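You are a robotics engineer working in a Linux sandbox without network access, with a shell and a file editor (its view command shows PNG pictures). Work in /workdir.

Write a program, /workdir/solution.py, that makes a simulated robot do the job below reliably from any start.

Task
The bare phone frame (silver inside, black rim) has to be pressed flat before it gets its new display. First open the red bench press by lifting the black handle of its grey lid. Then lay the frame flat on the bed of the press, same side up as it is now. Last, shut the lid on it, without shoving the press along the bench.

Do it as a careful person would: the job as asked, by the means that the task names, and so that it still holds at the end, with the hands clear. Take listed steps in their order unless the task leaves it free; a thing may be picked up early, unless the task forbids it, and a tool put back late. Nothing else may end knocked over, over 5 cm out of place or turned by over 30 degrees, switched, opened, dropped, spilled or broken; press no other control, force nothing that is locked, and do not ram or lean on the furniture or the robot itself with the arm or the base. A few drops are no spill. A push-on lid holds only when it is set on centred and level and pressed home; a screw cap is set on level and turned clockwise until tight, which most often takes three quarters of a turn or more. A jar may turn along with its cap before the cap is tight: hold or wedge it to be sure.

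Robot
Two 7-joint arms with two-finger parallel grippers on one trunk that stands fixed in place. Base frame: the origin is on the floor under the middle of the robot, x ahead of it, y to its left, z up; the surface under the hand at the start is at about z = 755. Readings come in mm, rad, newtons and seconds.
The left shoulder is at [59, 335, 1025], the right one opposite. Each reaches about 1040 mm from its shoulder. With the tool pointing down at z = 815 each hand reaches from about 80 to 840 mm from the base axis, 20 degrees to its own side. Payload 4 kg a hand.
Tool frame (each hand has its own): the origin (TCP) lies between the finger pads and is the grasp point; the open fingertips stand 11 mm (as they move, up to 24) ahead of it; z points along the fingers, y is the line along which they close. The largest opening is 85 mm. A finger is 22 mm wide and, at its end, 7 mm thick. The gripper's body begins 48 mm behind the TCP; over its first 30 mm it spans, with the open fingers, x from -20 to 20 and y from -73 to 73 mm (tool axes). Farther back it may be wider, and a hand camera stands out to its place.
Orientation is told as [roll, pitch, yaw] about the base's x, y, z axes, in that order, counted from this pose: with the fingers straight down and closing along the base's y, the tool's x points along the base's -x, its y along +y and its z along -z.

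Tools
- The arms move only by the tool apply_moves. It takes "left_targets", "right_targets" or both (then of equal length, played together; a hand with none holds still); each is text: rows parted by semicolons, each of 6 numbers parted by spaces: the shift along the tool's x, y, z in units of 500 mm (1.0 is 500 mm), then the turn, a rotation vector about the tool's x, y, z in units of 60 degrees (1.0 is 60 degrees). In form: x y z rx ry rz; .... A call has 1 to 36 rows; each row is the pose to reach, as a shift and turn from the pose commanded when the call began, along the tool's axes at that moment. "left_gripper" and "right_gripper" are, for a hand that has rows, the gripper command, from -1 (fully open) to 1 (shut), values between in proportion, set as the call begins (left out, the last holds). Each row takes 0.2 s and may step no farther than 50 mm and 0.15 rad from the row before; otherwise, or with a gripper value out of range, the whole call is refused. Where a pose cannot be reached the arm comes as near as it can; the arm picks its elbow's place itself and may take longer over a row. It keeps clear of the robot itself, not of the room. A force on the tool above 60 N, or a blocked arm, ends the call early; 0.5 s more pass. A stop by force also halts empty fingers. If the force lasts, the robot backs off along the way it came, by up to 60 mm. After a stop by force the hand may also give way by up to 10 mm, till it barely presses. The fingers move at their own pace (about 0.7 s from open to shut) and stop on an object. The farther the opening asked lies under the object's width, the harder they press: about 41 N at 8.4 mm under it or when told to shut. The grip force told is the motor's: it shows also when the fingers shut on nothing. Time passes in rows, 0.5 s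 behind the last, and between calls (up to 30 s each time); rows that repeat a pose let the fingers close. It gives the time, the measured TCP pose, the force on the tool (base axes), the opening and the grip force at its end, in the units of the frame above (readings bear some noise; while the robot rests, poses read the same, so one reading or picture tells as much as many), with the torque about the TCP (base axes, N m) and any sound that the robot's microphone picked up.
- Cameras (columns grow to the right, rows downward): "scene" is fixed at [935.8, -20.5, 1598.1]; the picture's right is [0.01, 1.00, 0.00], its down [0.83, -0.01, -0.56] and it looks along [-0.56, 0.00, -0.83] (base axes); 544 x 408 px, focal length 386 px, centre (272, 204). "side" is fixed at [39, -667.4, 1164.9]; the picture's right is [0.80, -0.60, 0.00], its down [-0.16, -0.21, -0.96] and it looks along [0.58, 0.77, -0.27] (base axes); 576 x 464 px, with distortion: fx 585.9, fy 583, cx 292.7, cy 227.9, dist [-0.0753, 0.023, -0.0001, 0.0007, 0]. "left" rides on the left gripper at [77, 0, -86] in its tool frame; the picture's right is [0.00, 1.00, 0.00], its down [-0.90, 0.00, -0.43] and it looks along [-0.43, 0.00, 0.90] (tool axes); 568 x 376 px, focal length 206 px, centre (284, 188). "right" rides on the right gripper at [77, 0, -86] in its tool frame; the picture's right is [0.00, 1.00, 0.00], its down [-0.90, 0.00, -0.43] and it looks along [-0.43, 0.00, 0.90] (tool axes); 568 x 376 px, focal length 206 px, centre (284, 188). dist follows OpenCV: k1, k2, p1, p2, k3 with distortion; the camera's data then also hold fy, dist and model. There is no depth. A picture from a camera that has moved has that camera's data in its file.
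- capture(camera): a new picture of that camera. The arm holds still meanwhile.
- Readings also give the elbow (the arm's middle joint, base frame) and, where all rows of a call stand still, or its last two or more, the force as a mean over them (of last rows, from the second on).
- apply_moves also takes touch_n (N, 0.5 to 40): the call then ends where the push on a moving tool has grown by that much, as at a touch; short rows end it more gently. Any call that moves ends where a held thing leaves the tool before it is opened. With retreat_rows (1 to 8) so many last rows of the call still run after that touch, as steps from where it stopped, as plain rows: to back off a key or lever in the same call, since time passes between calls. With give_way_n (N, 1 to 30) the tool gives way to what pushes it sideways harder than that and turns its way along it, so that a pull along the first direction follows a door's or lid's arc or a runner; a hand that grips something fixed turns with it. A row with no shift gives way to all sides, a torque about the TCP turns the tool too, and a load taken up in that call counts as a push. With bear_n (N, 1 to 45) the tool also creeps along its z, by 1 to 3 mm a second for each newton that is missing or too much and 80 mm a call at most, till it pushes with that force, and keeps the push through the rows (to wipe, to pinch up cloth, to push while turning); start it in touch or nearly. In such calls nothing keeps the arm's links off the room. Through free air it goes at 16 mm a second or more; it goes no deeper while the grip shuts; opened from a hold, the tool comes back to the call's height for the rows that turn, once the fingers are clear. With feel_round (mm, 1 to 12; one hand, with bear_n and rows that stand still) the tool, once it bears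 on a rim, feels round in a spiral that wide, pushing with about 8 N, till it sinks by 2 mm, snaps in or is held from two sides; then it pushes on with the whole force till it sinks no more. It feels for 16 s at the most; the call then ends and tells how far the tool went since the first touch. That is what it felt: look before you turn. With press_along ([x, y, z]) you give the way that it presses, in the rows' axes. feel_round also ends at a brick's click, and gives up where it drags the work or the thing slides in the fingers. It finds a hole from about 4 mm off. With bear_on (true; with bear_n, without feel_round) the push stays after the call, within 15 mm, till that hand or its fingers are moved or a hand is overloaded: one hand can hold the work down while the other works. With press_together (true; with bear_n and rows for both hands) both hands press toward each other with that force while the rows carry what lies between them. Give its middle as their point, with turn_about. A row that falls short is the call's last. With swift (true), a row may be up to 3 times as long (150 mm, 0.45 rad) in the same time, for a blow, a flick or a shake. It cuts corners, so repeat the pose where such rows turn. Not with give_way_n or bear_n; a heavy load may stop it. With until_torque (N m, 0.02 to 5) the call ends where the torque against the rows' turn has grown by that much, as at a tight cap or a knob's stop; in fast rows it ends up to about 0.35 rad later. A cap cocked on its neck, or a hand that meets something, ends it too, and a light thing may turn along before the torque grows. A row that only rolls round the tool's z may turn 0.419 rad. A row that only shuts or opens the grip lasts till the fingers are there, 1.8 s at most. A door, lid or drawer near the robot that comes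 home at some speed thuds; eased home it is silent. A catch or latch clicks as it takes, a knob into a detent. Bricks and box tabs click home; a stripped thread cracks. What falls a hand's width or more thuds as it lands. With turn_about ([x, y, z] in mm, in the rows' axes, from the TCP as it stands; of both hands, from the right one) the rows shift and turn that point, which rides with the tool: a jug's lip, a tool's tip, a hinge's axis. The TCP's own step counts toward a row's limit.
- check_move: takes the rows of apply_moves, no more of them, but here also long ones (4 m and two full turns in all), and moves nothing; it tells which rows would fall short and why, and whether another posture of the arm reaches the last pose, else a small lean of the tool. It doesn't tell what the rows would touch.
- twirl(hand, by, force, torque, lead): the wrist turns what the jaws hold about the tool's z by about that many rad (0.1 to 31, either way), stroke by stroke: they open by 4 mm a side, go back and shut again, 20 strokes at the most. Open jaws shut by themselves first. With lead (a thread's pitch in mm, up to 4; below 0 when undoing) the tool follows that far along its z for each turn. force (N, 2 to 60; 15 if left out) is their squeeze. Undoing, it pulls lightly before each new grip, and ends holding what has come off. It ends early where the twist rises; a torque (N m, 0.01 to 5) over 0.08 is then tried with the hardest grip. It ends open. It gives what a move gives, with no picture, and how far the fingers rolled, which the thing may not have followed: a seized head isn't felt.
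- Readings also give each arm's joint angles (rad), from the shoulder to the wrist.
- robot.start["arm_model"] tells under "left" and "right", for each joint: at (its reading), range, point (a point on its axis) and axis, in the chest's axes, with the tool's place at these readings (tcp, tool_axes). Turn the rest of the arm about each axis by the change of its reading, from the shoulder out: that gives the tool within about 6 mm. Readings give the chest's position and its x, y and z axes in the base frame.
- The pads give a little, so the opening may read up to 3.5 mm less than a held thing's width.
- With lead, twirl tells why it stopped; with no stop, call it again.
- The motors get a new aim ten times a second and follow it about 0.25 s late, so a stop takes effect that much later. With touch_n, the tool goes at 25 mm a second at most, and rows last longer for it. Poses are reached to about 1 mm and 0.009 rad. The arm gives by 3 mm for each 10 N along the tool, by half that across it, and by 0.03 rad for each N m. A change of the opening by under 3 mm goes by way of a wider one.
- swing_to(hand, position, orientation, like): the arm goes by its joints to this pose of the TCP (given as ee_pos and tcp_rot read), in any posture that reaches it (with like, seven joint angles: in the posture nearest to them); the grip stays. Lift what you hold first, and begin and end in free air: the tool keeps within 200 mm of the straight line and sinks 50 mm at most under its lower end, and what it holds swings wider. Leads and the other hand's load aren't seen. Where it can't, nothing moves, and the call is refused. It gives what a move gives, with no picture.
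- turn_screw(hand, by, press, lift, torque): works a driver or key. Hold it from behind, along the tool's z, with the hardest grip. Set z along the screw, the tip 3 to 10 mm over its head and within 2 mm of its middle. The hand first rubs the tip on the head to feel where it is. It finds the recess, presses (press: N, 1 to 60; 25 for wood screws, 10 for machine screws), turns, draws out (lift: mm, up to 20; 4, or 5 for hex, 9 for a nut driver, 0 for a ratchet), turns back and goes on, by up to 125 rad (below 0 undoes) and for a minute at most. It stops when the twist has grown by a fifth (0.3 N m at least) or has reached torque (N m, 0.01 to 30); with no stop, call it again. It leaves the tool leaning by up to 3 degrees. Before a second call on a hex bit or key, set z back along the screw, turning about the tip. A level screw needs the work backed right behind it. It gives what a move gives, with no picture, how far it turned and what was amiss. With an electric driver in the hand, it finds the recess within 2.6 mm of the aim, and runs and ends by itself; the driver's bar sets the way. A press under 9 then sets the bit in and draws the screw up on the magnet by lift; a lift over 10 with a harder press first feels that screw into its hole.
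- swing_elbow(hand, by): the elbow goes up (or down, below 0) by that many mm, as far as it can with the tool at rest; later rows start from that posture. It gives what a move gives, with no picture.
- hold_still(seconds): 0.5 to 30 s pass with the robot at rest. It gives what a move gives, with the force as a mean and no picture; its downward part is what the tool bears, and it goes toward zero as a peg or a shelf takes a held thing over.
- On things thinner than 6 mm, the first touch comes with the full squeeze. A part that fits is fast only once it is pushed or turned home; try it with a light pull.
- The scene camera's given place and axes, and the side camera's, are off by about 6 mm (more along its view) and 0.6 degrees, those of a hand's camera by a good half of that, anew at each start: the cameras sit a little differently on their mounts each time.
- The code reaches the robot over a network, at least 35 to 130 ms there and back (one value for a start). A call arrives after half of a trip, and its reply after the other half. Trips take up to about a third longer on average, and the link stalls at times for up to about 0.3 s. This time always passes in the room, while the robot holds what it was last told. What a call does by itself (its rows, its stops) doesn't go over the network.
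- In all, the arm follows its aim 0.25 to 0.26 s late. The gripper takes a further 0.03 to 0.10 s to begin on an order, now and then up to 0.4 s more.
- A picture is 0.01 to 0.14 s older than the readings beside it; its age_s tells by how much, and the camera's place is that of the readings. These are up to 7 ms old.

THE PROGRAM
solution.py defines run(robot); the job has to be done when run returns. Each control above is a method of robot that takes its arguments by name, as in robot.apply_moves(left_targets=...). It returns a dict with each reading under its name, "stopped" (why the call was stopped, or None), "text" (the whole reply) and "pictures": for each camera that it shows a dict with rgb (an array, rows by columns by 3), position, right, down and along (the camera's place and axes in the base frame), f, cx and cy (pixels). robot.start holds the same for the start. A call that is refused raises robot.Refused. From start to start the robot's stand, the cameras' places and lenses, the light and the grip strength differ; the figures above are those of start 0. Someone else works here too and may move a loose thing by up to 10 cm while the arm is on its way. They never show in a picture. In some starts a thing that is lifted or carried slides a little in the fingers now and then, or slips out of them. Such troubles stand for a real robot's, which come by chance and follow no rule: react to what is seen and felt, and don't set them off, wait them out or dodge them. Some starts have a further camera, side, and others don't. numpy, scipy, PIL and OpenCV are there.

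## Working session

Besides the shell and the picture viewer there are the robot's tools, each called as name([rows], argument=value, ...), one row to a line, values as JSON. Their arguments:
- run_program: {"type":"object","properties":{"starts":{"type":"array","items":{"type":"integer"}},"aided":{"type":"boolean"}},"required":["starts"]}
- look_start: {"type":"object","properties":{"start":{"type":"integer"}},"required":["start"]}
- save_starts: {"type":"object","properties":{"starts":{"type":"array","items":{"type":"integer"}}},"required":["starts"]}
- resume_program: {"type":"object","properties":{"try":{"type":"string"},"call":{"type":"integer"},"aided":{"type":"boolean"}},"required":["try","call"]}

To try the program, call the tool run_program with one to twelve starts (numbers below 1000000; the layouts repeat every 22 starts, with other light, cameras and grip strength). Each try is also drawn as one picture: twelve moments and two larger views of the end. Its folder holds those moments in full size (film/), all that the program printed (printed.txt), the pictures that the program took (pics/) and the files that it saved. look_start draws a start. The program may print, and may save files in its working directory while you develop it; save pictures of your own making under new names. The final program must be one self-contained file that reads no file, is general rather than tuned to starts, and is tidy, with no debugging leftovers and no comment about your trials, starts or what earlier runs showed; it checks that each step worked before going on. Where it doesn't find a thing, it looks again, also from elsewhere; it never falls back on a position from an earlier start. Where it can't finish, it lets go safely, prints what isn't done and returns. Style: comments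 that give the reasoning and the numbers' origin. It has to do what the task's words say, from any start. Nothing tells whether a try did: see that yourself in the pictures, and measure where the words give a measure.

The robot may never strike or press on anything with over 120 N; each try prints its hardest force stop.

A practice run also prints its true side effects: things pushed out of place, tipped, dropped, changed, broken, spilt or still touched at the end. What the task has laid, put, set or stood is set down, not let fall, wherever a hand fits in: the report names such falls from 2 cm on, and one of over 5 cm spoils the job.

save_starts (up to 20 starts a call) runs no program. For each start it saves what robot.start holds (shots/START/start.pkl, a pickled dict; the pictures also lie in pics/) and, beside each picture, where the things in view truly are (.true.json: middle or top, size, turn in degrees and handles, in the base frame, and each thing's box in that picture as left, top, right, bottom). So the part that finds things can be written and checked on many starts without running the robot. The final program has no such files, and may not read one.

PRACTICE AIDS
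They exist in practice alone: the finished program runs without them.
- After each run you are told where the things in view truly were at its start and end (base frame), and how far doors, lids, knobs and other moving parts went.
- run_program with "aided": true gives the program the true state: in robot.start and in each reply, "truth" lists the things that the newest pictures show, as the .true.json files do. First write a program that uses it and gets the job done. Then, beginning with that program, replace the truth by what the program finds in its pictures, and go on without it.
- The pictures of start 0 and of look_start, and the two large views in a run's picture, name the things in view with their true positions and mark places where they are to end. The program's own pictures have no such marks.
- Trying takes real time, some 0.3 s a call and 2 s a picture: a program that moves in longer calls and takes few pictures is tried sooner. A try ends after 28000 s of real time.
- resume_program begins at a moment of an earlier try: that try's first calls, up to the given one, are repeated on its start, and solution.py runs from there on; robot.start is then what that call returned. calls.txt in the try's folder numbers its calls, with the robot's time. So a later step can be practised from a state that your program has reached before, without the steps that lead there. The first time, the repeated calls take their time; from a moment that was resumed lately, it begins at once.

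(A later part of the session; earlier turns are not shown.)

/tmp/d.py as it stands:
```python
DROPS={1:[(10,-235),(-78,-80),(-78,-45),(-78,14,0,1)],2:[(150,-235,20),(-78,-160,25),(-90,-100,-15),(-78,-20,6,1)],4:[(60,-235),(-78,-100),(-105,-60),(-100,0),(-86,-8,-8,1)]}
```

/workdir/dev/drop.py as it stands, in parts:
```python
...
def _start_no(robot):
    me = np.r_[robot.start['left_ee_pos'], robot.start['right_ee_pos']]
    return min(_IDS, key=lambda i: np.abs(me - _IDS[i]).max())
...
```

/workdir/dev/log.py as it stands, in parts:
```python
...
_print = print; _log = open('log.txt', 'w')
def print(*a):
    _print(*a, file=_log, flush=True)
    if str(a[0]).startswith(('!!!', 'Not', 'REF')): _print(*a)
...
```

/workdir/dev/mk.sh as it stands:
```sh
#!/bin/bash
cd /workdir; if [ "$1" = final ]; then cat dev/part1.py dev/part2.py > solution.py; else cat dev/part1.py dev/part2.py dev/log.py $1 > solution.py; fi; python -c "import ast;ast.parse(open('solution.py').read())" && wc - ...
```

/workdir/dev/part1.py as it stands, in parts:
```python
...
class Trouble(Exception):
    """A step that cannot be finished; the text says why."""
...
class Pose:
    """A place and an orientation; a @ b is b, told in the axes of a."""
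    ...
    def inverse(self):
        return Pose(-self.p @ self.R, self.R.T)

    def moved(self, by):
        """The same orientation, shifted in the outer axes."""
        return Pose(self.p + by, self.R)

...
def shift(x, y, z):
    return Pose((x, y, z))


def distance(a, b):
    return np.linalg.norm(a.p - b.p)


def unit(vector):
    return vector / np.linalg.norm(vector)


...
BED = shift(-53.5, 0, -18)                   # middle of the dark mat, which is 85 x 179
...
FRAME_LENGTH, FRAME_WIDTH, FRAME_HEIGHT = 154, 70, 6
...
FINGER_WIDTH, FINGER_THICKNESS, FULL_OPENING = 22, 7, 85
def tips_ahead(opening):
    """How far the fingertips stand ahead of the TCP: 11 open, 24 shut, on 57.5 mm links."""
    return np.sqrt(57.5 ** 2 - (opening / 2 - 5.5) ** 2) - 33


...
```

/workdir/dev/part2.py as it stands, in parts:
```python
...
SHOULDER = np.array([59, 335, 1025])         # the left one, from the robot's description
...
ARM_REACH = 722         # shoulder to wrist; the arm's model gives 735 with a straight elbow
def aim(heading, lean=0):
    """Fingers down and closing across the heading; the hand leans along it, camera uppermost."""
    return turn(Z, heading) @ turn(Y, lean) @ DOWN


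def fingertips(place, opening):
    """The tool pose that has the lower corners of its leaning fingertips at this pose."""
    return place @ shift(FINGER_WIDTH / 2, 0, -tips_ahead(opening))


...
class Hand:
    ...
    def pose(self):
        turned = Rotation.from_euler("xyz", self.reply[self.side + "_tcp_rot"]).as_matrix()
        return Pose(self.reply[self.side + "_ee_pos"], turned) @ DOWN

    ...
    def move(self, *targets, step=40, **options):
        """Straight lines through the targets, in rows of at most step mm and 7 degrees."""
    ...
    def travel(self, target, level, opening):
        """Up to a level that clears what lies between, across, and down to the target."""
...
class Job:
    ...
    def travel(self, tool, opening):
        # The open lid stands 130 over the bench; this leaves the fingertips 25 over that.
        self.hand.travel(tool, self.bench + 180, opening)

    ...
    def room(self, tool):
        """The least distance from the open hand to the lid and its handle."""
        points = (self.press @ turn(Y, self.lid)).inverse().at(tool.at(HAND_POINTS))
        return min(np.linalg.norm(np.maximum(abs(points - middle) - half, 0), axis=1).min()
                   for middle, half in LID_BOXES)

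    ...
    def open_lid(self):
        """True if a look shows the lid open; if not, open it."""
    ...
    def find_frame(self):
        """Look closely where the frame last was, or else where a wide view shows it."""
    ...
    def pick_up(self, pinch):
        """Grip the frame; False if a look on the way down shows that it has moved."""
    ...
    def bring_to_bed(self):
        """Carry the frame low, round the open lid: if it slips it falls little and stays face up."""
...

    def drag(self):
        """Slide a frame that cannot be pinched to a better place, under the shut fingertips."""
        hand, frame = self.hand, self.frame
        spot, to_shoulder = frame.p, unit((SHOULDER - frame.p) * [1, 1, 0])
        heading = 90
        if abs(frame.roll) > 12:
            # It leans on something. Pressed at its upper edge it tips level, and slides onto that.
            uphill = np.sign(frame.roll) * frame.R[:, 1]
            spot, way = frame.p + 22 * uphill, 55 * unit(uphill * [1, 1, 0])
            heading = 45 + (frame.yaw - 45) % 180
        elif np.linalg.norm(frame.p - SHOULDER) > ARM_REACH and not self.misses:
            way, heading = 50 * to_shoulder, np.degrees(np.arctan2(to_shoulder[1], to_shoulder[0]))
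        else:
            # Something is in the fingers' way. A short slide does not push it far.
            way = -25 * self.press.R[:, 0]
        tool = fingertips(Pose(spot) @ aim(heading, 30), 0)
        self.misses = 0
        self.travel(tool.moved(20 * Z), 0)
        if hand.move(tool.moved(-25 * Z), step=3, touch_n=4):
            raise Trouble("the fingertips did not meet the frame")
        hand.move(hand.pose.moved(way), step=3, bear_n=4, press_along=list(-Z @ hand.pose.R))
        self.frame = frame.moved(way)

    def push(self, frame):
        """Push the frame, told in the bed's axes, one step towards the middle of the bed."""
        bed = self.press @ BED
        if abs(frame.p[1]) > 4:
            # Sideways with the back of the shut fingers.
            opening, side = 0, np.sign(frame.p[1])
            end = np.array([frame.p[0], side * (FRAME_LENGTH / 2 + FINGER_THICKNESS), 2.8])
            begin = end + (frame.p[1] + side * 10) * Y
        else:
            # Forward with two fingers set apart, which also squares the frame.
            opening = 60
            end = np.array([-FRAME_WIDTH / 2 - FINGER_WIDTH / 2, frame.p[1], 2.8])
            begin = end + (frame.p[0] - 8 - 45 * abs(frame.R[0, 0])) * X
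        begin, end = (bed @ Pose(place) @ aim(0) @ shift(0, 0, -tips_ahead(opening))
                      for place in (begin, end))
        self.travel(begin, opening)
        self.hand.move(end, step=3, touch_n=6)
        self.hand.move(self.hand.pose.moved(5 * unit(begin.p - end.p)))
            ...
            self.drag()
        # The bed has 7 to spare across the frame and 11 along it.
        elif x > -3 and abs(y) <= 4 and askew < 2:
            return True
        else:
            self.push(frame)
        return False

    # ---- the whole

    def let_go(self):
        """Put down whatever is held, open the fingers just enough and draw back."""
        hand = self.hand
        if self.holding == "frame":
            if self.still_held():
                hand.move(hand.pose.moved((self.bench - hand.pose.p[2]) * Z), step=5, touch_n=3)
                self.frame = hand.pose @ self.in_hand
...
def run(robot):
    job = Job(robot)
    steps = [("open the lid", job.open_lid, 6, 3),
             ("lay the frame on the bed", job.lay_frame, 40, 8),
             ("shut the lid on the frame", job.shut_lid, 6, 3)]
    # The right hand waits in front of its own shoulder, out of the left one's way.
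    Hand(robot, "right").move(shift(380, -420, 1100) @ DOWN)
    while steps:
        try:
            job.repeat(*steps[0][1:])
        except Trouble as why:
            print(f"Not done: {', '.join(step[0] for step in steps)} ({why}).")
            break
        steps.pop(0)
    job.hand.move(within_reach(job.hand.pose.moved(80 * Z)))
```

```bash
cd /workdir; awk '/#### DROP -78 -20/{f=1} f' runs/014_start2/log.txt | grep -E "move<push|look_from<find_frame.*TRUE|fit frame|TROUBLE" | sed -E 's/q\[[^]]*\]//; s/\| \(\[4.*//' | cut -c1-150 | head -50; echo ...; awk '/#### DROP -78 -20/{f=1} f' runs/014_start2/log.txt | grep -E "look_from<find_frame.*TRUE" | sed -E 's/.*TRUE//; s/\| \(\[4.*//' | tr '\n' ' '; echo; awk '/#### DROP -78 14/{f=1} f' runs/014_start1/log.txt | grep -E "move<push|look_from<find_frame.*TRUE|fit frame|TROUBLE" | sed -E 's/q\[[^]]*\]//; s/\| \(\[4.*//' | cut -c1-150
```

```text
   pic v36 left look<look_from<find_frame<lay_frame<_rep2 TRUE ([341.0, -10.0, 778.0], 96.0, 1) 
      fit frame [340.2  -9.3 781.6] yaw 96.3 tilt 1.4 roll -0.3 q 0.98
 191.7 move<push<lay_frame<_rep2                    n10 [340.4 -74.4 803.4] rot[-0. -0.  1.] F[-0. -1.  4.] w0.0 g21   
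 192.5 move<push<lay_frame<_rep2                    n1  [341.6 -77.3 803.2] rot[ 0. -0.  1.] F[-0.  1.  4.] w0.0 g21   
   pic v39 left look<look_from<find_frame<lay_frame<_rep2 TRUE ([349.0, -7.0, 778.0], 90.0, 1) 
      fit frame [352.5  -2.3 794.7] yaw -89.0 tilt 26.9 roll -26.9 q 0.40
      fit frame [349.2  -5.8 783. ] yaw 90.1 tilt 1.7 roll -0.9 q 0.91
 218.3 move<push<lay_frame<_rep2                    n9  [350.2 -81.3 803.4] rot[-0. -0.  0.] F[1. 1. 2.] w0.2 g28  STOP:row 9 (left hand): the force o
 219.1 move<push<lay_frame<_rep2                    n1  [350.6 -87.2 803.3] rot[-0. -0.  0.] F[0. 0. 4.] w0.2 g28   
   pic v41 left look<look_from<find_frame<lay_frame<_rep2 TRUE ([350.0, -10.0, 778.0], 90.0, 1) 
      fit frame [352.7  -5.2 795.4] yaw -90.6 tilt 25.5 roll -25.4 q 0.40
      fit frame [350.1  -8.9 782.5] yaw 90.1 tilt 1.4 roll 0.2 q 0.80
 243.6 move<push<lay_frame<_rep2                    n10 [350.2 -81.1 803.3] rot[-1. -1.  0.] F[0. 0. 4.] w0.0 g28  STOP:row 10 (left hand): the force 
 244.3 move<push<lay_frame<_rep2                    n1  [351.2 -86.2 803. ] rot[-1. -0.  0.] F[1. 0. 4.] w0.0 g29   
   pic v43 left look<look_from<find_frame<lay_frame<_rep2 TRUE ([351.0, -11.0, 778.0], 90.0, 1) 
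      fit frame [353.5  -6.3 796.2] yaw -90.2 tilt 27.6 roll -27.5 q 0.36
      fit frame [350.9  -9.6 782.6] yaw 90.0 tilt 1.4 roll 0.1 q 0.84
 268.7 move<push<lay_frame<_rep2                    n10 [351.7 -80.6 803.5] rot[-1. -0.  0.] F[-0.  1.  3.] w0.0 g27  STOP:row 10 (left hand): the for
 269.5 move<push<lay_frame<_rep2                    n1  [352.  -86.1 803. ] rot[-0. -0.  0.] F[0. 1. 4.] w0.0 g30   
   pic v45 left look<look_from<find_frame<lay_frame<_rep2 TRUE ([352.0, -11.0, 778.0], 90.0, 1) 
      fit frame [354.3  -6.3 793.1] yaw -89.3 tilt 25.6 roll -25.6 q 0.40
      fit frame [351.5 -10.  782.3] yaw 90.1 tilt 1.4 roll 0.0 q 0.91
 293.7 move<push<lay_frame<_rep2                    n10 [351.9 -75.7 803.7] rot[-1. -0.  0.] F[ 1. -2.  4.] w0.0 g27   
 294.5 move<push<lay_frame<_rep2                    n1  [352.  -77.8 803.6] rot[-0. -0.  0.] F[-0.  2.  5.] w0.0 g27   
   pic v47 left look<look_from<find_frame<lay_frame<_rep2 TRUE ([352.0, -6.0, 778.0], 90.0, 1) 
      fit frame [350.4  10.5 798.5] yaw 90.3 tilt 21.8 roll -21.6 q 0.42
      fit frame [351.2  -4.9 782.1] yaw 90.1 tilt 1.0 roll 0.4 q 0.84
 318.4 move<push<lay_frame<_rep2                    n9  [351.9 -75.6 803.8] rot[-0. -0.  0.] F[ 0. -2.  5.] w0.0 g29   
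 319.2 move<push<lay_frame<_rep2                    n1  [352.1 -78.8 803.3] rot[ 0. -0.  0.] F[0. 2. 4.] w0.0 g28   
   pic v49 left look<look_from<find_frame<lay_frame<_rep2 TRUE ([352.0, -8.0, 778.0], 90.0, 1) 
      fit frame [351.3  -2.9 794.9] yaw -89.6 tilt 20.5 roll 20.5 q 0.42
      fit frame [351.8  -6.6 782.6] yaw 90.1 tilt 1.3 roll 0.1 q 0.84
 343.1 move<push<lay_frame<_rep2                    n10 [353.5 -76.9 803.5] rot[ 0. -0.  0.] F[0. 0. 2.] w0.2 g27  STOP:row 10 (left hand): the force 
 343.9 move<push<lay_frame<_rep2                    n1  [353.  -82.9 803.3] rot[-0. -0.  0.] F[0. 2. 3.] w0.2 g26   
   pic v51 left look<look_from<find_frame<lay_frame<_rep2 TRUE ([353.0, -11.0, 778.0], 90.0, 1) 
      fit frame [354.   -5.9 783.6] yaw -89.3 tilt 4.7 roll -0.1 q 0.38
      fit frame [352.2 -10.3 782.6] yaw 90.1 tilt 1.7 roll -0.7 q 0.93
 367.9 move<push<lay_frame<_rep2                    n11 [353.3 -75.5 803.6] rot[-0. -0.  0.] F[ 0. -3.  4.] w0.2 g30   
 368.7 move<push<lay_frame<_rep2                    n1  [353.8 -77.6 803.5] rot[ 0. -0.  0.] F[-1.  1.  4.] w0.2 g30   
   pic v53 left look<look_from<find_frame<lay_frame<_rep2 TRUE ([353.0, -7.0, 778.0], 90.0, 1) 
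      fit frame [354.5  -0.7 783.9] yaw -89.2 tilt 15.3 roll -13.6 q 0.38
      fit frame [352.8  -5.9 782.2] yaw 90.2 tilt 1.9 roll 0.7 q 0.98
 392.2 move<push<lay_frame<_rep2                    n9  [353.8 -74.6 803.6] rot[-0. -0.  0.] F[-1. -1.  3.] w0.0 g29   
 393.0 move<push<lay_frame<_rep2                    n1  [354.6 -78.  803.6] rot[ 0. -0.  0.] F[-1.  2.  4.] w0.0 g28   
   pic v55 left look<look_from<find_frame<lay_frame<_rep2 TRUE ([355.0, -8.0, 778.0], 90.0, 1) 
      fit frame [353.3  -1.9 798. ] yaw -89.1 tilt 23.1 roll 22.4 q 0.38
      fit frame [354.2  -6.3 782.1] yaw 90.1 tilt 1.0 roll 0.0 q 0.91
 416.7 move<push<lay_frame<_rep2                    n10 [354.5 -77.  803.6] rot[-0. -0. -0.] F[-1.  0.  2.] w0.0 g27  STOP:row 10 (left hand): the for
 417.5 move<push<lay_frame<_rep2                    n1  [354.3 -82.4 803.1] rot[-0. -0. -0.] F[0. 2. 4.] w0.0 g27   
   pic v57 left look<look_from<find_frame<lay_frame<_rep2 TRUE ([354.0, -11.0, 778.0], 90.0, 1) 
...
 ([341.0, -10.0, 778.0], 96.0, 1)   ([349.0, -7.0, 778.0], 90.0, 1)   ([350.0, -10.0, 778.0], 90.0, 1)   ([351.0, -11.0, 778.0], 90.0, 1)   ([352.0, -11.0, 778.0], 90.0, 1)   ([352.0, -6.0, 778.0], 90.0, 1)   ([352.0, -8.0, 778.0], 90.0, 1)   ([353.0, -11.0, 778.0], 90.0, 1)   ([353.0, -7.0, 778.0], 90.0, 1)   ([355.0, -8.0, 778.0], 90.0, 1)   ([354.0, -11.0, 778.0], 90.0, 1)   ([355.0, -7.0, 778.0], 90.0, 1)   ([354.0, -12.0, 778.0], 90.0, 1)   ([355.0, -8.0, 778.0], 90.0, 1)   ([354.0, -12.0, 778.0], 90.0, 1)   ([355.0, -7.0, 778.0], 90.0, 1)   ([354.0, -7.0, 778.0], 90.0, 1)   ([354.0, -10.0, 778.0], 90.0, 1)   ([354.0, -12.0, 778.0], 90.0, 1)   ([353.0, -5.0, 778.0], 90.0, 1)   ([353.0, -6.0, 778.0], 90.0, 1)   ([353.0, -4.0, 778.0], 90.0, 1)   ([353.0, -8.0, 778.0], 90.0, 1)   ([353.0, -5.0, 778.0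], 90.0, 1)   ([354.0, -8.0, 778.0], 90.0, 1)   ([354.0, -4.0, 778.0], 90.0, 1)   ([355.0, -5.0, 778.0], 90.0, 1)   ([354.0, -8.0, 778.0], 90.0, 1)   ([354.0, -10.0, 778.0], 90.0, 1)   ([354.0, -5.0, 778.0], 90.0, 1)   ([354.0, -10.0, 778.0], 90.0, 1)   ([354.0, -10.0, 778.0], 90.0, 1)   ([354.0, -4.0, 778.0], 90.0, 1)   ([352.0, 5.0, 778.0], 92.0, 0)   ([352.0, 9.0, 778.0], 92.0, 0)   ([364.0, 9.0, 778.0], 90.0, 0)  
   pic v36 left look<look_from<find_frame<lay_frame<_rep2 TRUE ([338.0, -27.0, 778.0], 90.0, 0) 
      fit frame [338.3 -26.8 782.1] yaw 90.0 tilt 0.9 roll 0.4 q 0.93
 192.7 move<push<lay_frame<_rep2                    n9  [337.7  43.9 802.5] rot[-0. -0.  0.] F[-0.  1.  2.] w0.0 g24   
 193.5 move<push<lay_frame<_rep2                    n1  [337.5  48.7 801.6] rot[-0.  0.  0.] F[-0. -0. -1.] w0.0 g25   
   pic v38 left look<look_from<find_frame<lay_frame<_rep2 TRUE ([338.0, -38.0, 778.0], 90.0, 0) 
      fit frame [362.1 -51.  777.7] yaw -92.2 tilt 6.1 roll -5.8 q 0.07
      fit frame [339.2 -38.5 781. ] yaw 90.2 tilt 1.3 roll 1.2 q 1.00
 219.1 move<push<lay_frame<_rep2                    n12 [319.1 -39.2 796.1] rot[ 0. -0.  0.] F[ 1. -0.  1.] w59.9 g0   
 219.9 move<push<lay_frame<_rep2                    n1  [314.2 -38.8 794.9] rot[ 0. -0.  0.] F[ 0. -0.  0.] w59.9 g0   
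   pic v40 left look<look_from<find_frame<lay_frame<_rep2 TRUE ([365.0, -39.0, 778.0], 90.0, 0) 
      fit frame [365.8 -39.1 781.9] yaw 90.2 tilt 0.9 roll 0.7 q 0.98
```

```bash
cd /workdir; python - <<'E'
s=open('dev/part2.py').read()
a=s.index("    def drag(self):"); b=s.index("    # ---- the whole")
new='''    def drag(self):
        """Slide a frame that cannot be pinched to a better place, under the shut fingertips."""
        hand, frame = self.hand, self.frame
        spot, to_shoulder = frame.p, unit((SHOULDER - frame.p) * [1, 1, 0])
        heading = np.degrees(np.arctan2(to_shoulder[1], to_shoulder[0]))
        if abs(frame.roll) > 12:
            # It leans on something. Pressed at its upper edge it tips level, and slides onto that.
            uphill = np.sign(frame.roll) * frame.R[:, 1]
            spot, way = frame.p + 22 * uphill, 55 * unit(uphill * [1, 1, 0])
            heading = 45 + (frame.yaw - 45) % 180
        elif np.linalg.norm(frame.p - SHOULDER) > ARM_REACH and not self.misses:
            way = 50 * to_shoulder
        else:
            # The lid or some other thing is in the fingers' way. A short slide pushes nothing far.
            way = -25 * self.press.R[:, 0]
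        tool = fingertips(Pose(spot) @ aim(heading, 30), 0)
        if min(self.room(tool), self.room(tool.moved(way))) < 4:
            raise Trouble("the frame lies too near the lid")
        self.misses = 0
        self.travel(tool.moved(20 * Z), 0)
        if hand.move(tool.moved(-25 * Z), step=3, touch_n=4):
            raise Trouble("the fingertips did not meet the frame")
        hand.move(hand.pose.moved(way), step=3, bear_n=4, press_along=list(-Z @ hand.pose.R))
        self.frame = frame.moved(way)

    def push_home(self, frame):
        """Push the frame, told in the bed's axes, to the bed's middle with two fingers set apart.

        That also squares it. The fingertips run at half the frame's height, since the arm
        keeps its height to about 2.
        """
        bed, opening = self.press @ BED, 60
        end = shift(-(FRAME_WIDTH + FINGER_WIDTH) / 2, frame.p[1], FRAME_HEIGHT / 2)
        # Begin 8 before the frame, and farther where it lies askew.
        begin = end.moved((frame.p[0] - 8 - 45 * abs(frame.R[0, 0])) * X)
        begin, end = (bed @ place @ aim(0) @ shift(0, 0, -tips_ahead(opening))
                      for place in (begin, end))
        self.travel(begin, opening)
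        self.hand.move(end, step=3, touch_n=6)
        self.hand.move(self.hand.pose.moved(-5 * bed.R[:, 0]))
        self.frame = bed @ Pose((0, *frame.p[1:]), frame.R)

    def lay_frame(self):
        """True if a look shows the frame in its place; if not, do the thing that it needs next."""
        if not self.open_lid():
            return False
        self.find_frame()
        frame = (self.press @ BED).inverse() @ self.frame
        (x, y, z), askew = frame.p, abs(frame.yaw % 180 - 90)
        # The bed has 7 to spare across the frame and 12 along it; half of that may be used.
        in_line = (abs(z - FRAME_HEIGHT) < 6 and frame.tilt < 5
                   and -45 < x < 7 and abs(y) < 6 and askew < 12)
        pinch = None if in_line and self.laid else self.pinch()
        if pinch:
            if self.pick_up(pinch):
                self.bring_to_bed()
        elif not in_line:
            self.drag()
        elif x < -3 or askew > 2:
            self.push_home(frame)
        else:
            return True
        return False

'''
open('dev/part2.py','w').write(s[:a]+new+s[b:])
E
cat >> dev/drop.py <<'E'
_push = Job.push_home
def _push2(self, frame):
    _print('   push', frame.p, frame.yaw)
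    _push(self, frame)
    if not hasattr(self, 'shoved') and SHOVE.get(_start_no(self.robot)):
        self.shoved = 1; hand = self.hand
        tool = fingertips(Pose(self.frame.p) @ aim(135, 30), 0)
        self.travel(tool.moved(20 * Z), 0); hand.move(tool.moved(-25 * Z), step=3, touch_n=4)
        hand.move(hand.pose.moved(np.array(SHOVE[_start_no(self.robot)])), step=3, bear_n=4, press_along=list(-Z @ hand.pose.R))
Job.push_home = _push2
E
echo "DROPS={2:[(-78,-20,6,1)],4:[(-86,9,-8,1)]}; SHOVE={2:(0,-25,0),4:(5,14,0)}" > /tmp/d.py; cat dev/ids.py /tmp/d.py dev/drop.py > /tmp/x.py; dev/mk.sh /tmp/x.py
```

```text
1001 solution.py
```

run_program(starts=[2,4], aided=true)

```text
start 2: the program ran to its end; ended at 395 s after 248 calls; force stops 0; side effects: none; picture: runs/015_start2/film.png
truly, at the start (base frame, mm): press lid middle [370.0, 10.0, 790.0], turned to -4.0 degrees (shut 0.0, open 110.0); phone frame middle [695.0, 21.0, 795.0], turned 90.0 degrees; press bed top [364.0, 10.0, 774.0], turned 90.0 degrees; steel tweezers middle [523.0, 110.0, 763.0], turned 86.0 degrees; tweezer arm middle [526.0, 99.0, 763.0], turned to -0.0 degrees (shut 0.0, open 4.0); steel screw dish middle [527.0, -150.0, 768.0], turned 90.0 degrees; glue tin middle [525.0, -235.0, 769.0], turned -90.0 degrees; spray head middle [751.0, -204.0, 884.0], turned 128.0 degrees; blue glue brush middle [505.0, -18.0, 763.0], turned 92.0 degrees; bonding press middle [363.0, 10.0, 777.0], turned -90.0 degrees; spray trigger middle [765.0, -222.0, 952.0], turned to -0.0 degrees (shut 0.0, open 22.0); laptop lid middle [729.0, 68.0, 788.0], turned to -0.0 degrees (shut 0.0, open 130.0); grey laptop middle [729.0, 68.0, 771.0], turned 85.0 degrees; plain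 paper sheet middle [758.0, 164.0, 761.0]; tape roll middle [662.0, -205.0, 770.0], turned 90.0 degrees; small black battery middle [667.0, -150.0, 762.0], turned 82.0 degrees
truly, at the end (base frame, mm): press lid middle [434.0, 10.0, 837.0], turned to 110.0 degrees (shut 0.0, open 110.0); phone frame middle [365.0, -14.0, 778.0], turned 90.0 degrees; press bed top [364.0, 10.0, 774.0], turned 90.0 degrees; bonding press middle [363.0, 10.0, 777.0], turned -90.0 degrees; blue glue brush middle [505.0, -18.0, 763.0], turned 92.0 degrees; steel tweezers middle [523.0, 110.0, 763.0], turned 86.0 degrees; tweezer arm middle [526.0, 99.0, 763.0], turned to -0.0 degrees (shut 0.0, open 4.0); steel screw dish middle [518.0, -144.0, 768.0], turned 89.0 degrees; glue tin middle [517.0, -233.0, 769.0], turned -89.0 degrees; wireless charging pad middle [530.0, -550.0, 770.0], turned -90.0 degrees; laptop lid middle [729.0, 68.0, 788.0], turned to -0.0 degrees (shut 0.0, open 130.0); grey laptop middle [729.0, 68.0, 771.0], turned 85.0 degrees; small black battery middle [667.0, -150.0, 762.0], turned 82.0 degrees; test button middle [500.0, -660.0, 775.0], slid to -0.0 (shut 0.0, open 2.0); tape roll middle [665.0, -206.0, 770.0], turned 90.0 degrees; spray head middle [751.0, -204.0, 884.0], turned 128.0 degrees
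truly, parts that move: press lid turns from 0 (shut) to 110 (open) degrees: -4 at the start, -4 to 110 on the way, 110 at the end; tweezer arm turns from 0 (shut) to 4 (open) degrees: -0 at the start, -0 to -0 on the way, -0 at the end; spray trigger turns from 0 (shut) to 22 (open) degrees: -0 at the start, -0 to -0 on the way, -0 at the end; laptop lid turns from 0 (shut) to 130 (open) degrees: -0 at the start, -0 to -0 on the way, -0 at the end; test button slides from 0 (shut) to 2 (open) mm: -0 at the start, -0 to -0 on the way, -0 at the end; new phone display flex cable turns from 0 (shut) to 170 (open) degrees: -0 at the start, -0 to -0 on the way, -0 at the end
!!! TROUBLE the frame slipped out or met something
!!! TROUBLE the fingers landed on something beside the frame
!!! TROUBLE the fingers landed on something beside the frame
!!! TROUBLE the fingers landed on something beside the frame
   drag: roll 1 misses 3
!!! TROUBLE the fingers landed on something beside the frame
DROP at (-78, -20) -> ([-78.0, -21.0, -14.0], 96.0, 1)
   recovered after 20 s
   push [-23.2   0.    8.5] 89.72107597805186
   drag: roll 0 misses 0
!!! TROUBLE the frame lies too near the lid
   drag: roll 0 misses 0
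!!! TROUBLE the frame lies too near the lid
   drag: roll 0 misses 0
!!! TROUBLE the frame lies too near the lid
   drag: roll 1 misses 0
!!! TROUBLE the frame lies too near the lid
   drag: roll 1 misses 0
!!! TROUBLE the frame lies too near the lid
   drag: roll 1 misses 0
!!! TROUBLE the frame lies too near the lid
   drag: roll 0 misses 0
!!! TROUBLE the frame lies too near the lid
   drag: roll 0 misses 0
!!! TROUBLE the frame lies too near the lid
   drag: roll 1 misses 0
!!! TROUBLE the frame lies too near the lid
   drag: roll 1 misses 0
!!! TROUBLE the frame lies too near the lid
   drag: roll 1 misses 0
!!! TROUBLE the frame lies too near the lid
   drag: roll 0 misses 0
!!! TROUBLE the frame lies too near the lid
   drag: roll 1 misses 0
!!! TROUBLE the frame lies too near the lid
   drag: roll 1 misses 0
!!! TROUBLE the frame lies too near the lid
!!! TROUBLE the frame lies too near the lid
Not done: lay the frame on the bed, shut the lid on the frame (the frame lies too near the lid).

start 4: the program ran to its end; ended at 250 s after 174 calls; force stops 0; side effects: none; picture: runs/015_start4/film.png
truly, at the start (base frame, mm): press lid middle [370.0, -40.0, 790.0], turned to -4.0 degrees (shut 0.0, open 110.0); phone frame middle [695.0, -29.0, 795.0], turned 90.0 degrees; press bed top [364.0, -40.0, 774.0], turned 90.0 degrees; glue tin middle [525.0, -285.0, 769.0], turned -90.0 degrees; steel screw dish middle [527.0, -200.0, 768.0], turned 90.0 degrees; spray head middle [751.0, -254.0, 884.0], turned 128.0 degrees; steel tweezers middle [523.0, 60.0, 763.0], turned 86.0 degrees; tweezer arm middle [526.0, 49.0, 763.0], turned to -0.0 degrees (shut 0.0, open 4.0); spray trigger middle [765.0, -272.0, 952.0], turned to -0.0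 degrees (shut 0.0, open 22.0); tape roll middle [662.0, -255.0, 770.0], turned 90.0 degrees; bonding press middle [363.0, -40.0, 777.0], turned -90.0 degrees; glass cleaner bottle middle [740.0, -240.0, 856.0], turned 128.0 degrees; blue glue brush middle [505.0, -68.0, 763.0], turned 92.0 degrees; small black battery middle [667.0, -200.0, 762.0], turned 82.0 degrees; wireless charging pad middle [530.0, -600.0, 770.0], turned -90.0 degrees; laptop lid middle [729.0, 18.0, 788.0], turned to -0.0 degrees (shut 0.0, open 130.0)
truly, at the end (base frame, mm): press lid middle [434.0, -40.0, 837.0], turned to 110.0 degrees (shut 0.0, open 110.0); phone frame middle [370.0, -33.0, 778.0], turned 90.0 degrees; press bed top [364.0, -40.0, 774.0], turned 90.0 degrees; bonding press middle [363.0, -40.0, 777.0], turned -90.0 degrees; steel tweezers middle [523.0, 60.0, 763.0], turned 86.0 degrees; tweezer arm middle [526.0, 49.0, 763.0], turned to -0.0 degrees (shut 0.0, open 4.0); blue glue brush middle [505.0, -68.0, 763.0], turned 92.0 degrees; steel screw dish middle [527.0, -200.0, 768.0], turned 90.0 degrees; glue tin middle [525.0, -285.0, 769.0], turned -90.0 degrees; wireless charging pad middle [530.0, -600.0, 770.0], turned -90.0 degrees; laptop lid middle [729.0, 18.0, 788.0], turned to -0.0 degrees (shut 0.0, open 130.0); grey laptop middle [729.0, 18.0, 771.0], turned 85.0 degrees; spray head middle [751.0, -254.0, 884.0], turned 128.0 degrees; small black battery middle [667.0, -200.0, 762.0], turned 82.0 degrees; spray trigger middle [765.0, -272.0, 952.0], turned to -0.0 degrees (shut 0.0, open 22.0); plain paper sheet middle [758.0, 114.0, 761.0]
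truly, parts that move: press lid turns from 0 (shut) to 110 (open) degrees: -4 at the start, -4 to 110 on the way, 110 at the end; tweezer arm turns from 0 (shut) to 4 (open) degrees: -0 at the start, -0 to -0 on the way, -0 at the end; spray trigger turns from 0 (shut) to 22 (open) degrees: -0 at the start, -0 to -0 on the way, -0 at the end; laptop lid turns from 0 (shut) to 130 (open) degrees: -0 at the start, -0 to -0 on the way, -0 at the end; new phone display flex cable turns from 0 (shut) to 170 (open) degrees: -0 at the start, -0 to -0 on the way, -0 at the end
DROP at (-86, 9) -> ([-86.0, 8.0, -13.0], 82.0, 0)
   recovered after 19 s
   push [-26.3  -0.4   7.5] 89.85612040717764
   drag: roll 1 misses 0
!!! TROUBLE the frame lies too near the lid
   drag: roll 0 misses 0
!!! TROUBLE the frame lies too near the lid
   drag: roll 1 misses 0
!!! TROUBLE the frame lies too near the lid
   drag: roll 0 misses 0
!!! TROUBLE the frame lies too near the lid
   drag: roll 1 misses 0
!!! TROUBLE the frame lies too near the lid
   drag: roll -0 misses 0
!!! TROUBLE the frame lies too near the lid
   drag: roll -1 misses 0
!!! TROUBLE the frame lies too near the lid
   drag: roll 1 misses 0
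!!! TROUBLE the frame lies too near the lid
   drag: roll 0 misses 0
!!! TROUBLE the frame lies too near the lid
   drag: roll -0 misses 0
!!! TROUBLE the frame lies too near the lid
   drag: roll 0 misses 0
!!! TROUBLE the frame lies too near the lid
   drag: roll 0 misses 0
!!! TROUBLE the frame lies too near the lid
   drag: roll 1 misses 0
!!! TROUBLE the frame lies too near the lid
   drag: roll 1 misses 0
!!! TROUBLE the frame lies too near the lid
!!! TROUBLE the frame lies too near the lid
Not done: lay the frame on the bed, shut the lid on the frame (the frame lies too near the lid).
```

```bash
cd /workdir; cat > /tmp/t.py <<'E'
exec(open('/workdir/dev/off.py').read())
class R: 
    start={}
j=Job(R); j.press=Pose((417,10,792)); j.lid=109
for x in (-47,-53,-65,-73):
  for y in (-25,10):
    print(x,y,{(h,l):round(j.room(fingertips(j.press@shift(x,y,-11)@aim(h,l),0))) for h,l in ((90,30),(135,30),(150,30),(180,30),(0,0),(135,40))})
E
python /tmp/t.py; awk '/#### DROP/{exit} 1' runs/015_start2/log.txt | awk '/TROUBLE/{f=1} f' | grep -E "TROUBLE|TRUE|move<pick_up|drag|grip<pick" | grep -v see_press| sed -E 's/q\[[^]]*\]//; s/\| \(\[4.*//' | cut -c1-150
```

```text
-47 -25 {(90, 30): 0, (135, 30): 0, (150, 30): 4, (180, 30): 25, (0, 0): 35, (135, 40): 0}
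-47 10 {(90, 30): 0, (135, 30): 0, (150, 30): 4, (180, 30): 25, (0, 0): 35, (135, 40): 0}
-53 -25 {(90, 30): 0, (135, 30): 2, (150, 30): 10, (180, 30): 30, (0, 0): 41, (135, 40): 6}
-53 10 {(90, 30): 0, (135, 30): 2, (150, 30): 10, (180, 30): 30, (0, 0): 41, (135, 40): 6}
-65 -25 {(90, 30): 0, (135, 30): 14, (150, 30): 21, (180, 30): 42, (0, 0): 53, (135, 40): 17}
-65 10 {(90, 30): 0, (135, 30): 14, (150, 30): 21, (180, 30): 42, (0, 0): 53, (135, 40): 17}
-73 -25 {(90, 30): 6, (135, 30): 21, (150, 30): 29, (180, 30): 50, (0, 0): 61, (135, 40): 25}
-73 10 {(90, 30): 6, (135, 30): 21, (150, 30): 29, (180, 30): 50, (0, 0): 61, (135, 40): 25}
!!! TROUBLE the frame slipped out or met something
   pic v13 left look<look_from<find_frame<lay_frame<_rep2 TRUE ([592.0, -225.0, 764.0], 84.0, 2) 
   pic v14 left look<pick_up<lay_frame<_rep2 TRUE ([592.0, -225.0, 764.0], 84.0, 2) 
   pic v15 left look<pick_up<lay_frame<_rep2 TRUE ([592.0, -225.0, 764.0], 84.0, 2) 
  99.2 move<pick_up<lay_frame<_rep2                 n10 [ 591.8 -226.7  790.6] rot[ 1. 33. 85.] F[0. 0. 2.] w80.1 g0  STOP:row 3 (left hand): the forc
!!! TROUBLE the fingers landed on something beside the frame
   pic v17 left look<look_from<find_frame<lay_frame<_rep2 TRUE ([592.0, -225.0, 764.0], 84.0, 2) 
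   pic v18 left look<pick_up<lay_frame<_rep2 TRUE ([592.0, -225.0, 764.0], 84.0, 2) 
   pic v19 left look<pick_up<lay_frame<_rep2 TRUE ([592.0, -225.0, 764.0], 84.0, 2) 
 119.2 move<pick_up<lay_frame<_rep2                 n11 [ 595.6 -192.2  796.3] rot[-0. 33. 84.] F[0. 1. 2.] w80.4 g1  STOP:row 3 (left hand): the forc
!!! TROUBLE the fingers landed on something beside the frame
   pic v21 left look<look_from<find_frame<lay_frame<_rep2 TRUE ([592.0, -225.0, 764.0], 84.0, 2) 
   pic v22 left look<pick_up<lay_frame<_rep2 TRUE ([592.0, -225.0, 764.0], 84.0, 2) 
   pic v23 left look<pick_up<lay_frame<_rep2 TRUE ([592.0, -225.0, 764.0], 84.0, 2) 
 141.9 move<pick_up<lay_frame<_rep2                 n9  [ 585.3 -262.8  788.1] rot[-4. 33. 82.] F[0. 0. 1.] w80.6 g0  STOP:row 4 (left hand): the forc
!!! TROUBLE the fingers landed on something beside the frame
   pic v25 left look<look_from<find_frame<lay_frame<_rep2 TRUE ([592.0, -225.0, 764.0], 84.0, 2) 
 155.8 move<travel<travel<drag<_drag2<lay_frame     n2  [ 590.2 -161.4  935.7] rot[ 0. 35. 90.] F[ 0. -0.  0.] w85.2 g0   
 157.8 move<travel<travel<drag<_drag2<lay_frame     n7  [ 589.4 -221.4  934.7] rot[  0.  30. 134.] F[-0. -0.  0.] w0.2 g28   
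 163.2 move<approach<travel<travel<drag<_drag2      n12 [ 589.4 -222.1  814. ] rot[  0.  30. 134.] F[-0.  0.  0.] w0.2 g28   
 166.1 move<drag<_drag2<lay_frame<_rep2             n15 [ 590.1 -222.5  790.5] rot[  0.  30. 134.] F[0. 0. 2.] w0.2 g28  STOP:row 11 (left hand): the 
 168.5 move<drag<_drag2<lay_frame<_rep2             n9  [ 566.  -222.1  789.4] rot[  0.  30. 134.] F[2. 1. 4.] w0.2 g27   
   pic v27 left look<look_from<find_frame<lay_frame<_rep2 TRUE ([579.0, -226.0, 763.0], 84.0, 0) 
   pic v28 left look<pick_up<lay_frame<_rep2 TRUE ([579.0, -226.0, 763.0], 84.0, 0) 
   pic v29 left look<pick_up<lay_frame<_rep2 TRUE ([579.0, -226.0, 763.0], 84.0, 0) 
 188.0 move<pick_up<lay_frame<_rep2                 n11 [ 578.8 -227.1  793.7] rot[ 1. 35. 84.] F[ 0. -0.  3.] w80.2 g1  STOP:row 3 (left hand): the f
!!! TROUBLE the fingers landed on something beside the frame
   pic v31 left look<look_from<find_frame<lay_frame<_rep2 TRUE ([579.0, -226.0, 763.0], 84.0, 0) 
   pic v32 left look<pick_up<lay_frame<_rep2 TRUE ([579.0, -226.0, 763.0], 84.0, 0) 
   pic v33 left look<pick_up<lay_frame<_rep2 TRUE ([579.0, -226.0, 763.0], 84.0, 0) 
 207.2 move<pick_up<lay_frame<_rep2                 n9  [ 582.2 -192.1  776.9] rot[ 0. 34. 84.] F[0. 1. 1.] w79.8 g0  STOP:row 9 (left hand): the forc
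 208.0 move<pick_up<lay_frame<_rep2                 n1  [ 581.2 -189.7  780.4] rot[ 1. 35. 84.] F[ 0. -0.  0.] w79.8 g0   
 209.8 grip<pick_up<lay_frame<_rep2                 n4  [ 581.9 -189.8  780.7] rot[ 1. 35. 84.] F[ 0.  0. -0.] w70.5 g36   
   pic v34 left look<carry<_bring2<lay_frame<_rep2 TRUE ([578.0, -226.0, 772.0], 84.0, 0) 
   pic v35 left look<carry<_bring2<lay_frame<_rep2 TRUE ([339.0, -10.0, 791.0], 96.0, 0) 
   pic v36 left _bring2<lay_frame<_rep2 TRUE ([339.0, -10.0, 778.0], 96.0, 1) 
```

```bash
cd /workdir; python - <<'E'
s=open('dev/part2.py').read()
a=s.index("    def drag(self):"); b=s.index("    def push_home")
new='''    def drag(self):
        """Slide a frame that cannot be pinched to a better place, under the shut fingertips."""
        hand, frame = self.hand, self.frame
        to_shoulder = unit((SHOULDER - frame.p) * [1, 1, 0])
        heading, off_middle = np.degrees(np.arctan2(to_shoulder[1], to_shoulder[0])), 15
        if abs(frame.roll) > 12:
            # It leans on something. Pressed at its upper edge it tips level, and slides onto that.
            way = 55 * np.sign(frame.roll) * frame.R[:, 1]
            heading, off_middle = 45 + (frame.yaw - 45) % 180, 22
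        elif self.misses and self.setbacks < 6:
            # It lies close between things. Lengthwise, away from the press, it pushes none of them.
            way = 60 * np.sign((frame.p - self.press.p) @ self.press.R[:, 1]
                               * frame.R[:, 0] @ self.press.R[:, 1]) * frame.R[:, 0]
        elif self.misses or np.linalg.norm(frame.p - SHOULDER) < ARM_REACH:
            # The lid or a long thing is in the fingers' way. A short slide pushes nothing far.
            way = -25 * self.press.R[:, 0]
        else:
            way = 50 * to_shoulder
        tool = fingertips(Pose(frame.p + off_middle * unit(way)) @ aim(heading, 30), 0)
        way = np.linalg.norm(way) * unit(way * [1, 1, 0])
        if min(self.room(tool), self.room(tool.moved(way))) < 4:
            raise Trouble("the frame lies too near the lid")
        self.misses = 0
        self.travel(tool.moved(20 * Z), 0)
        if hand.move(tool.moved(-25 * Z), step=3, touch_n=4):
            raise Trouble("the fingertips did not meet the frame")
        hand.move(hand.pose.moved(way), step=3, bear_n=4, press_along=list(-Z @ hand.pose.R))
        self.frame = frame.moved(way)

'''
new=new.replace('''            way = 60 * np.sign((frame.p - self.press.p) @ self.press.R[:, 1]
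                               * frame.R[:, 0] @ self.press.R[:, 1]) * frame.R[:, 0]
''','''            way = max(60 * frame.R[:, 0], -60 * frame.R[:, 0],
                      key=lambda way: distance(frame.moved(way), self.press))
''')
s=s[:a]+new+s[b:]
s=s.replace("job.lay_frame, 40, 8)","job.lay_frame, 40, 12)")
open('dev/part2.py','w').write(s)
E
echo "DROPS={2:[],4:[(176,-235,-6),(180,-200,0),(130,-90,0),(200,-215,0)]}; SHOVE={2:(0,-25,0),4:(5,14,0)}" > /tmp/d.py; cat dev/ids.py /tmp/d.py dev/drop.py > /tmp/x.py; dev/mk.sh /tmp/x.py
```

```text
1005 solution.py
```

run_program(starts=[2,4], aided=true)

```text
start 2: the program ran to its end; ended at 250 s after 132 calls; force stops 0; side effects: none; picture: runs/016_start2/film.png
truly, at the start (base frame, mm): press lid middle [370.0, 10.0, 790.0], turned to -4.0 degrees (shut 0.0, open 110.0); phone frame middle [695.0, 21.0, 795.0], turned 90.0 degrees; press bed top [364.0, 10.0, 774.0], turned 90.0 degrees; steel tweezers middle [523.0, 110.0, 763.0], turned 86.0 degrees; tweezer arm middle [526.0, 99.0, 763.0], turned to -0.0 degrees (shut 0.0, open 4.0); steel screw dish middle [527.0, -150.0, 768.0], turned 90.0 degrees; glue tin middle [525.0, -235.0, 769.0], turned -90.0 degrees; spray head middle [751.0, -204.0, 884.0], turned 128.0 degrees; blue glue brush middle [505.0, -18.0, 763.0], turned 92.0 degrees; bonding press middle [363.0, 10.0, 777.0], turned -90.0 degrees; spray trigger middle [765.0, -222.0, 952.0], turned to -0.0 degrees (shut 0.0, open 22.0); laptop lid middle [729.0, 68.0, 788.0], turned to -0.0 degrees (shut 0.0, open 130.0); grey laptop middle [729.0, 68.0, 771.0], turned 85.0 degrees; plain paper sheet middle [758.0, 164.0, 761.0]; tape roll middle [662.0, -205.0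, 770.0], turned 90.0 degrees; small black battery middle [667.0, -150.0, 762.0], turned 82.0 degrees
truly, at the end (base frame, mm): press lid middle [369.0, 10.0, 793.0], turned to -0.3 degrees (shut 0.0, open 110.0); phone frame middle [363.0, 10.0, 778.0], turned 90.0 degrees; press bed top [364.0, 10.0, 774.0], turned 90.0 degrees; bonding press middle [363.0, 10.0, 777.0], turned -90.0 degrees; steel tweezers middle [523.0, 110.0, 763.0], turned 86.0 degrees; tweezer arm middle [526.0, 99.0, 763.0], turned to -0.0 degrees (shut 0.0, open 4.0); blue glue brush middle [505.0, -18.0, 763.0], turned 92.0 degrees; steel screw dish middle [527.0, -150.0, 768.0], turned 90.0 degrees; wireless charging pad middle [530.0, -550.0, 770.0], turned -90.0 degrees; glue tin middle [525.0, -235.0, 769.0], turned -90.0 degrees; laptop lid middle [729.0, 68.0, 788.0], turned to -0.0 degrees (shut 0.0, open 130.0); test button middle [500.0, -660.0, 775.0], slid to -0.0 (shut 0.0, open 2.0); grey laptop middle [729.0, 68.0, 771.0], turned 85.0 degrees; small black battery middle [667.0, -150.0, 762.0], turned 82.0 degrees; spray head middle [751.0, -204.0, 884.0], turned 128.0 degrees
truly, parts that move: press lid turns from 0 (shut) to 110 (open) degrees: -4 at the start, -4 to 110 on the way, -0.3 at the end; tweezer arm turns from 0 (shut) to 4 (open) degrees: -0 at the start, -0 to -0 on the way, -0 at the end; spray trigger turns from 0 (shut) to 22 (open) degrees: -0 at the start, -0 to -0 on the way, -0 at the end; laptop lid turns from 0 (shut) to 130 (open) degrees: -0 at the start, -0 to -0 on the way, -0 at the end; test button slides from 0 (shut) to 2 (open) mm: -0 at the start, -0 to -0 on the way, -0 at the end; new phone display flex cable turns from 0 (shut)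 to 170 (open) degrees: -0 at the start, -0 to -0 on the way, -0 at the end
   push [-24.5   0.2   8. ] 90.03046324959315
   drag: roll 1 misses 0
   push [-25.7   0.6   8.4] 89.88930594609108

start 4: the program ran to its end; ended at 438 s after 275 calls; force stops 0; side effects: phone frame doesn't lie flat; phone frame was let fall 2 cm into its place; picture: runs/016_start4/film.png
truly, at the start (base frame, mm): press lid middle [370.0, -40.0, 790.0], turned to -4.0 degrees (shut 0.0, open 110.0); phone frame middle [695.0, -29.0, 795.0], turned 90.0 degrees; press bed top [364.0, -40.0, 774.0], turned 90.0 degrees; glue tin middle [525.0, -285.0, 769.0], turned -90.0 degrees; steel screw dish middle [527.0, -200.0, 768.0], turned 90.0 degrees; spray head middle [751.0, -254.0, 884.0], turned 128.0 degrees; steel tweezers middle [523.0, 60.0, 763.0], turned 86.0 degrees; tweezer arm middle [526.0, 49.0, 763.0], turned to -0.0 degrees (shut 0.0, open 4.0); spray trigger middle [765.0, -272.0, 952.0], turned to -0.0 degrees (shut 0.0, open 22.0); tape roll middle [662.0, -255.0, 770.0], turned 90.0 degrees; bonding press middle [363.0, -40.0, 777.0], turned -90.0 degrees; glass cleaner bottle middle [740.0, -240.0, 856.0], turned 128.0 degrees; blue glue brush middle [505.0, -68.0, 763.0], turned 92.0 degrees; small black battery middle [667.0, -200.0, 762.0], turned 82.0 degrees; wireless charging pad middle [530.0, -600.0, 770.0], turned -90.0 degrees; laptop lid middle [729.0, 18.0, 788.0], turned to -0.0 degrees (shut 0.0, open 130.0)
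truly, at the end (base frame, mm): press lid middle [434.0, -40.0, 837.0], turned to 110.0 degrees (shut 0.0, open 110.0); phone frame middle [547.0, -128.0, 772.0], turned 90.0 degrees; press bed top [364.0, -40.0, 774.0], turned 90.0 degrees; blue glue brush middle [505.0, -68.0, 763.0], turned 92.0 degrees; tweezer arm middle [526.0, 49.0, 763.0], turned to -0.0 degrees (shut 0.0, open 4.0); steel tweezers middle [523.0, 60.0, 763.0], turned 86.0 degrees; steel screw dish middle [529.0, -199.0, 768.0], turned 90.0 degrees; bonding press middle [363.0, -40.0, 777.0], turned -90.0 degrees; laptop lid middle [729.0, 18.0, 788.0], turned to -0.0 degrees (shut 0.0, open 130.0); spray head middle [751.0, -254.0, 884.0], turned 128.0 degrees; small black battery middle [667.0, -200.0, 762.0], turned 82.0 degrees; grey laptop middle [729.0, 18.0, 771.0], turned 85.0 degrees; glass cleaner bottle middle [740.0, -240.0, 856.0], turned 128.0 degrees; glue tin middle [521.0, -287.0, 769.0], turned -88.0 degrees; tape roll middle [665.0, -258.0, 770.0], turned 91.0 degrees; spray trigger middle [765.0, -272.0, 952.0], turned to -0.0 degrees (shut 0.0, open 22.0)
truly, parts that move: press lid turns from 0 (shut) to 110 (open) degrees: -4 at the start, -4 to 110 on the way, 110 at the end; tweezer arm turns from 0 (shut) to 4 (open) degrees: -0 at the start, -0 to -0 on the way, -0 at the end; spray trigger turns from 0 (shut) to 22 (open) degrees: -0 at the start, -0 to -0 on the way, -0 at the end; laptop lid turns from 0 (shut) to 130 (open) degrees: -0 at the start, -0 to -0 on the way, -0 at the end; new phone display flex cable turns from 0 (shut) to 170 (open) degrees: -0 at the start, -0 to -0 on the way, -0 at the end
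DROP at (176, -235) -> ([177.0, -235.0, -18.0], 85.0, 17)
!!! TROUBLE the fingers landed on something beside the frame
   recovered after 38 s
DROP at (180, -200) -> ([177.0, -202.0, -25.0], 89.0, 4)
!!! TROUBLE the fingers landed on something beside the frame
!!! TROUBLE the fingers landed on something beside the frame
!!! TROUBLE the fingers landed on something beside the frame
   drag: roll -4 misses 3
!!! TROUBLE the fingers landed on something beside the frame
!!! TROUBLE the fingers landed on something beside the frame
   recovered after 151 s
DROP at (130, -90) -> ([130.0, -88.0, -19.0], 90.0, 7)
!!! TROUBLE the hand met something in its way
!!! TROUBLE the fingers landed on something beside the frame
!!! TROUBLE the fingers landed on something beside the frame
   drag: roll 2 misses 3
!!! TROUBLE the frame lies too near the lid
   drag: roll 2 misses 3
!!! TROUBLE the frame lies too near the lid
   drag: roll 1 misses 3
!!! TROUBLE the frame lies too near the lid
   drag: roll 2 misses 3
!!! TROUBLE the frame lies too near the lid
   drag: roll 2 misses 3
!!! TROUBLE the frame lies too near the lid
   drag: roll 2 misses 3
!!! TROUBLE the frame lies too near the lid
   drag: roll 2 misses 3
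!!! TROUBLE the frame lies too near the lid
   drag: roll 3 misses 3
!!! TROUBLE the frame lies too near the lid
   drag: roll 2 misses 3
!!! TROUBLE the frame lies too near the lid
   drag: roll 2 misses 3
!!! TROUBLE the frame lies too near the lid
   drag: roll 1 misses 3
!!! TROUBLE the frame lies too near the lid
!!! TROUBLE the frame lies too near the lid
Not done: lay the frame on the bed, shut the lid on the frame (the frame lies too near the lid).
```

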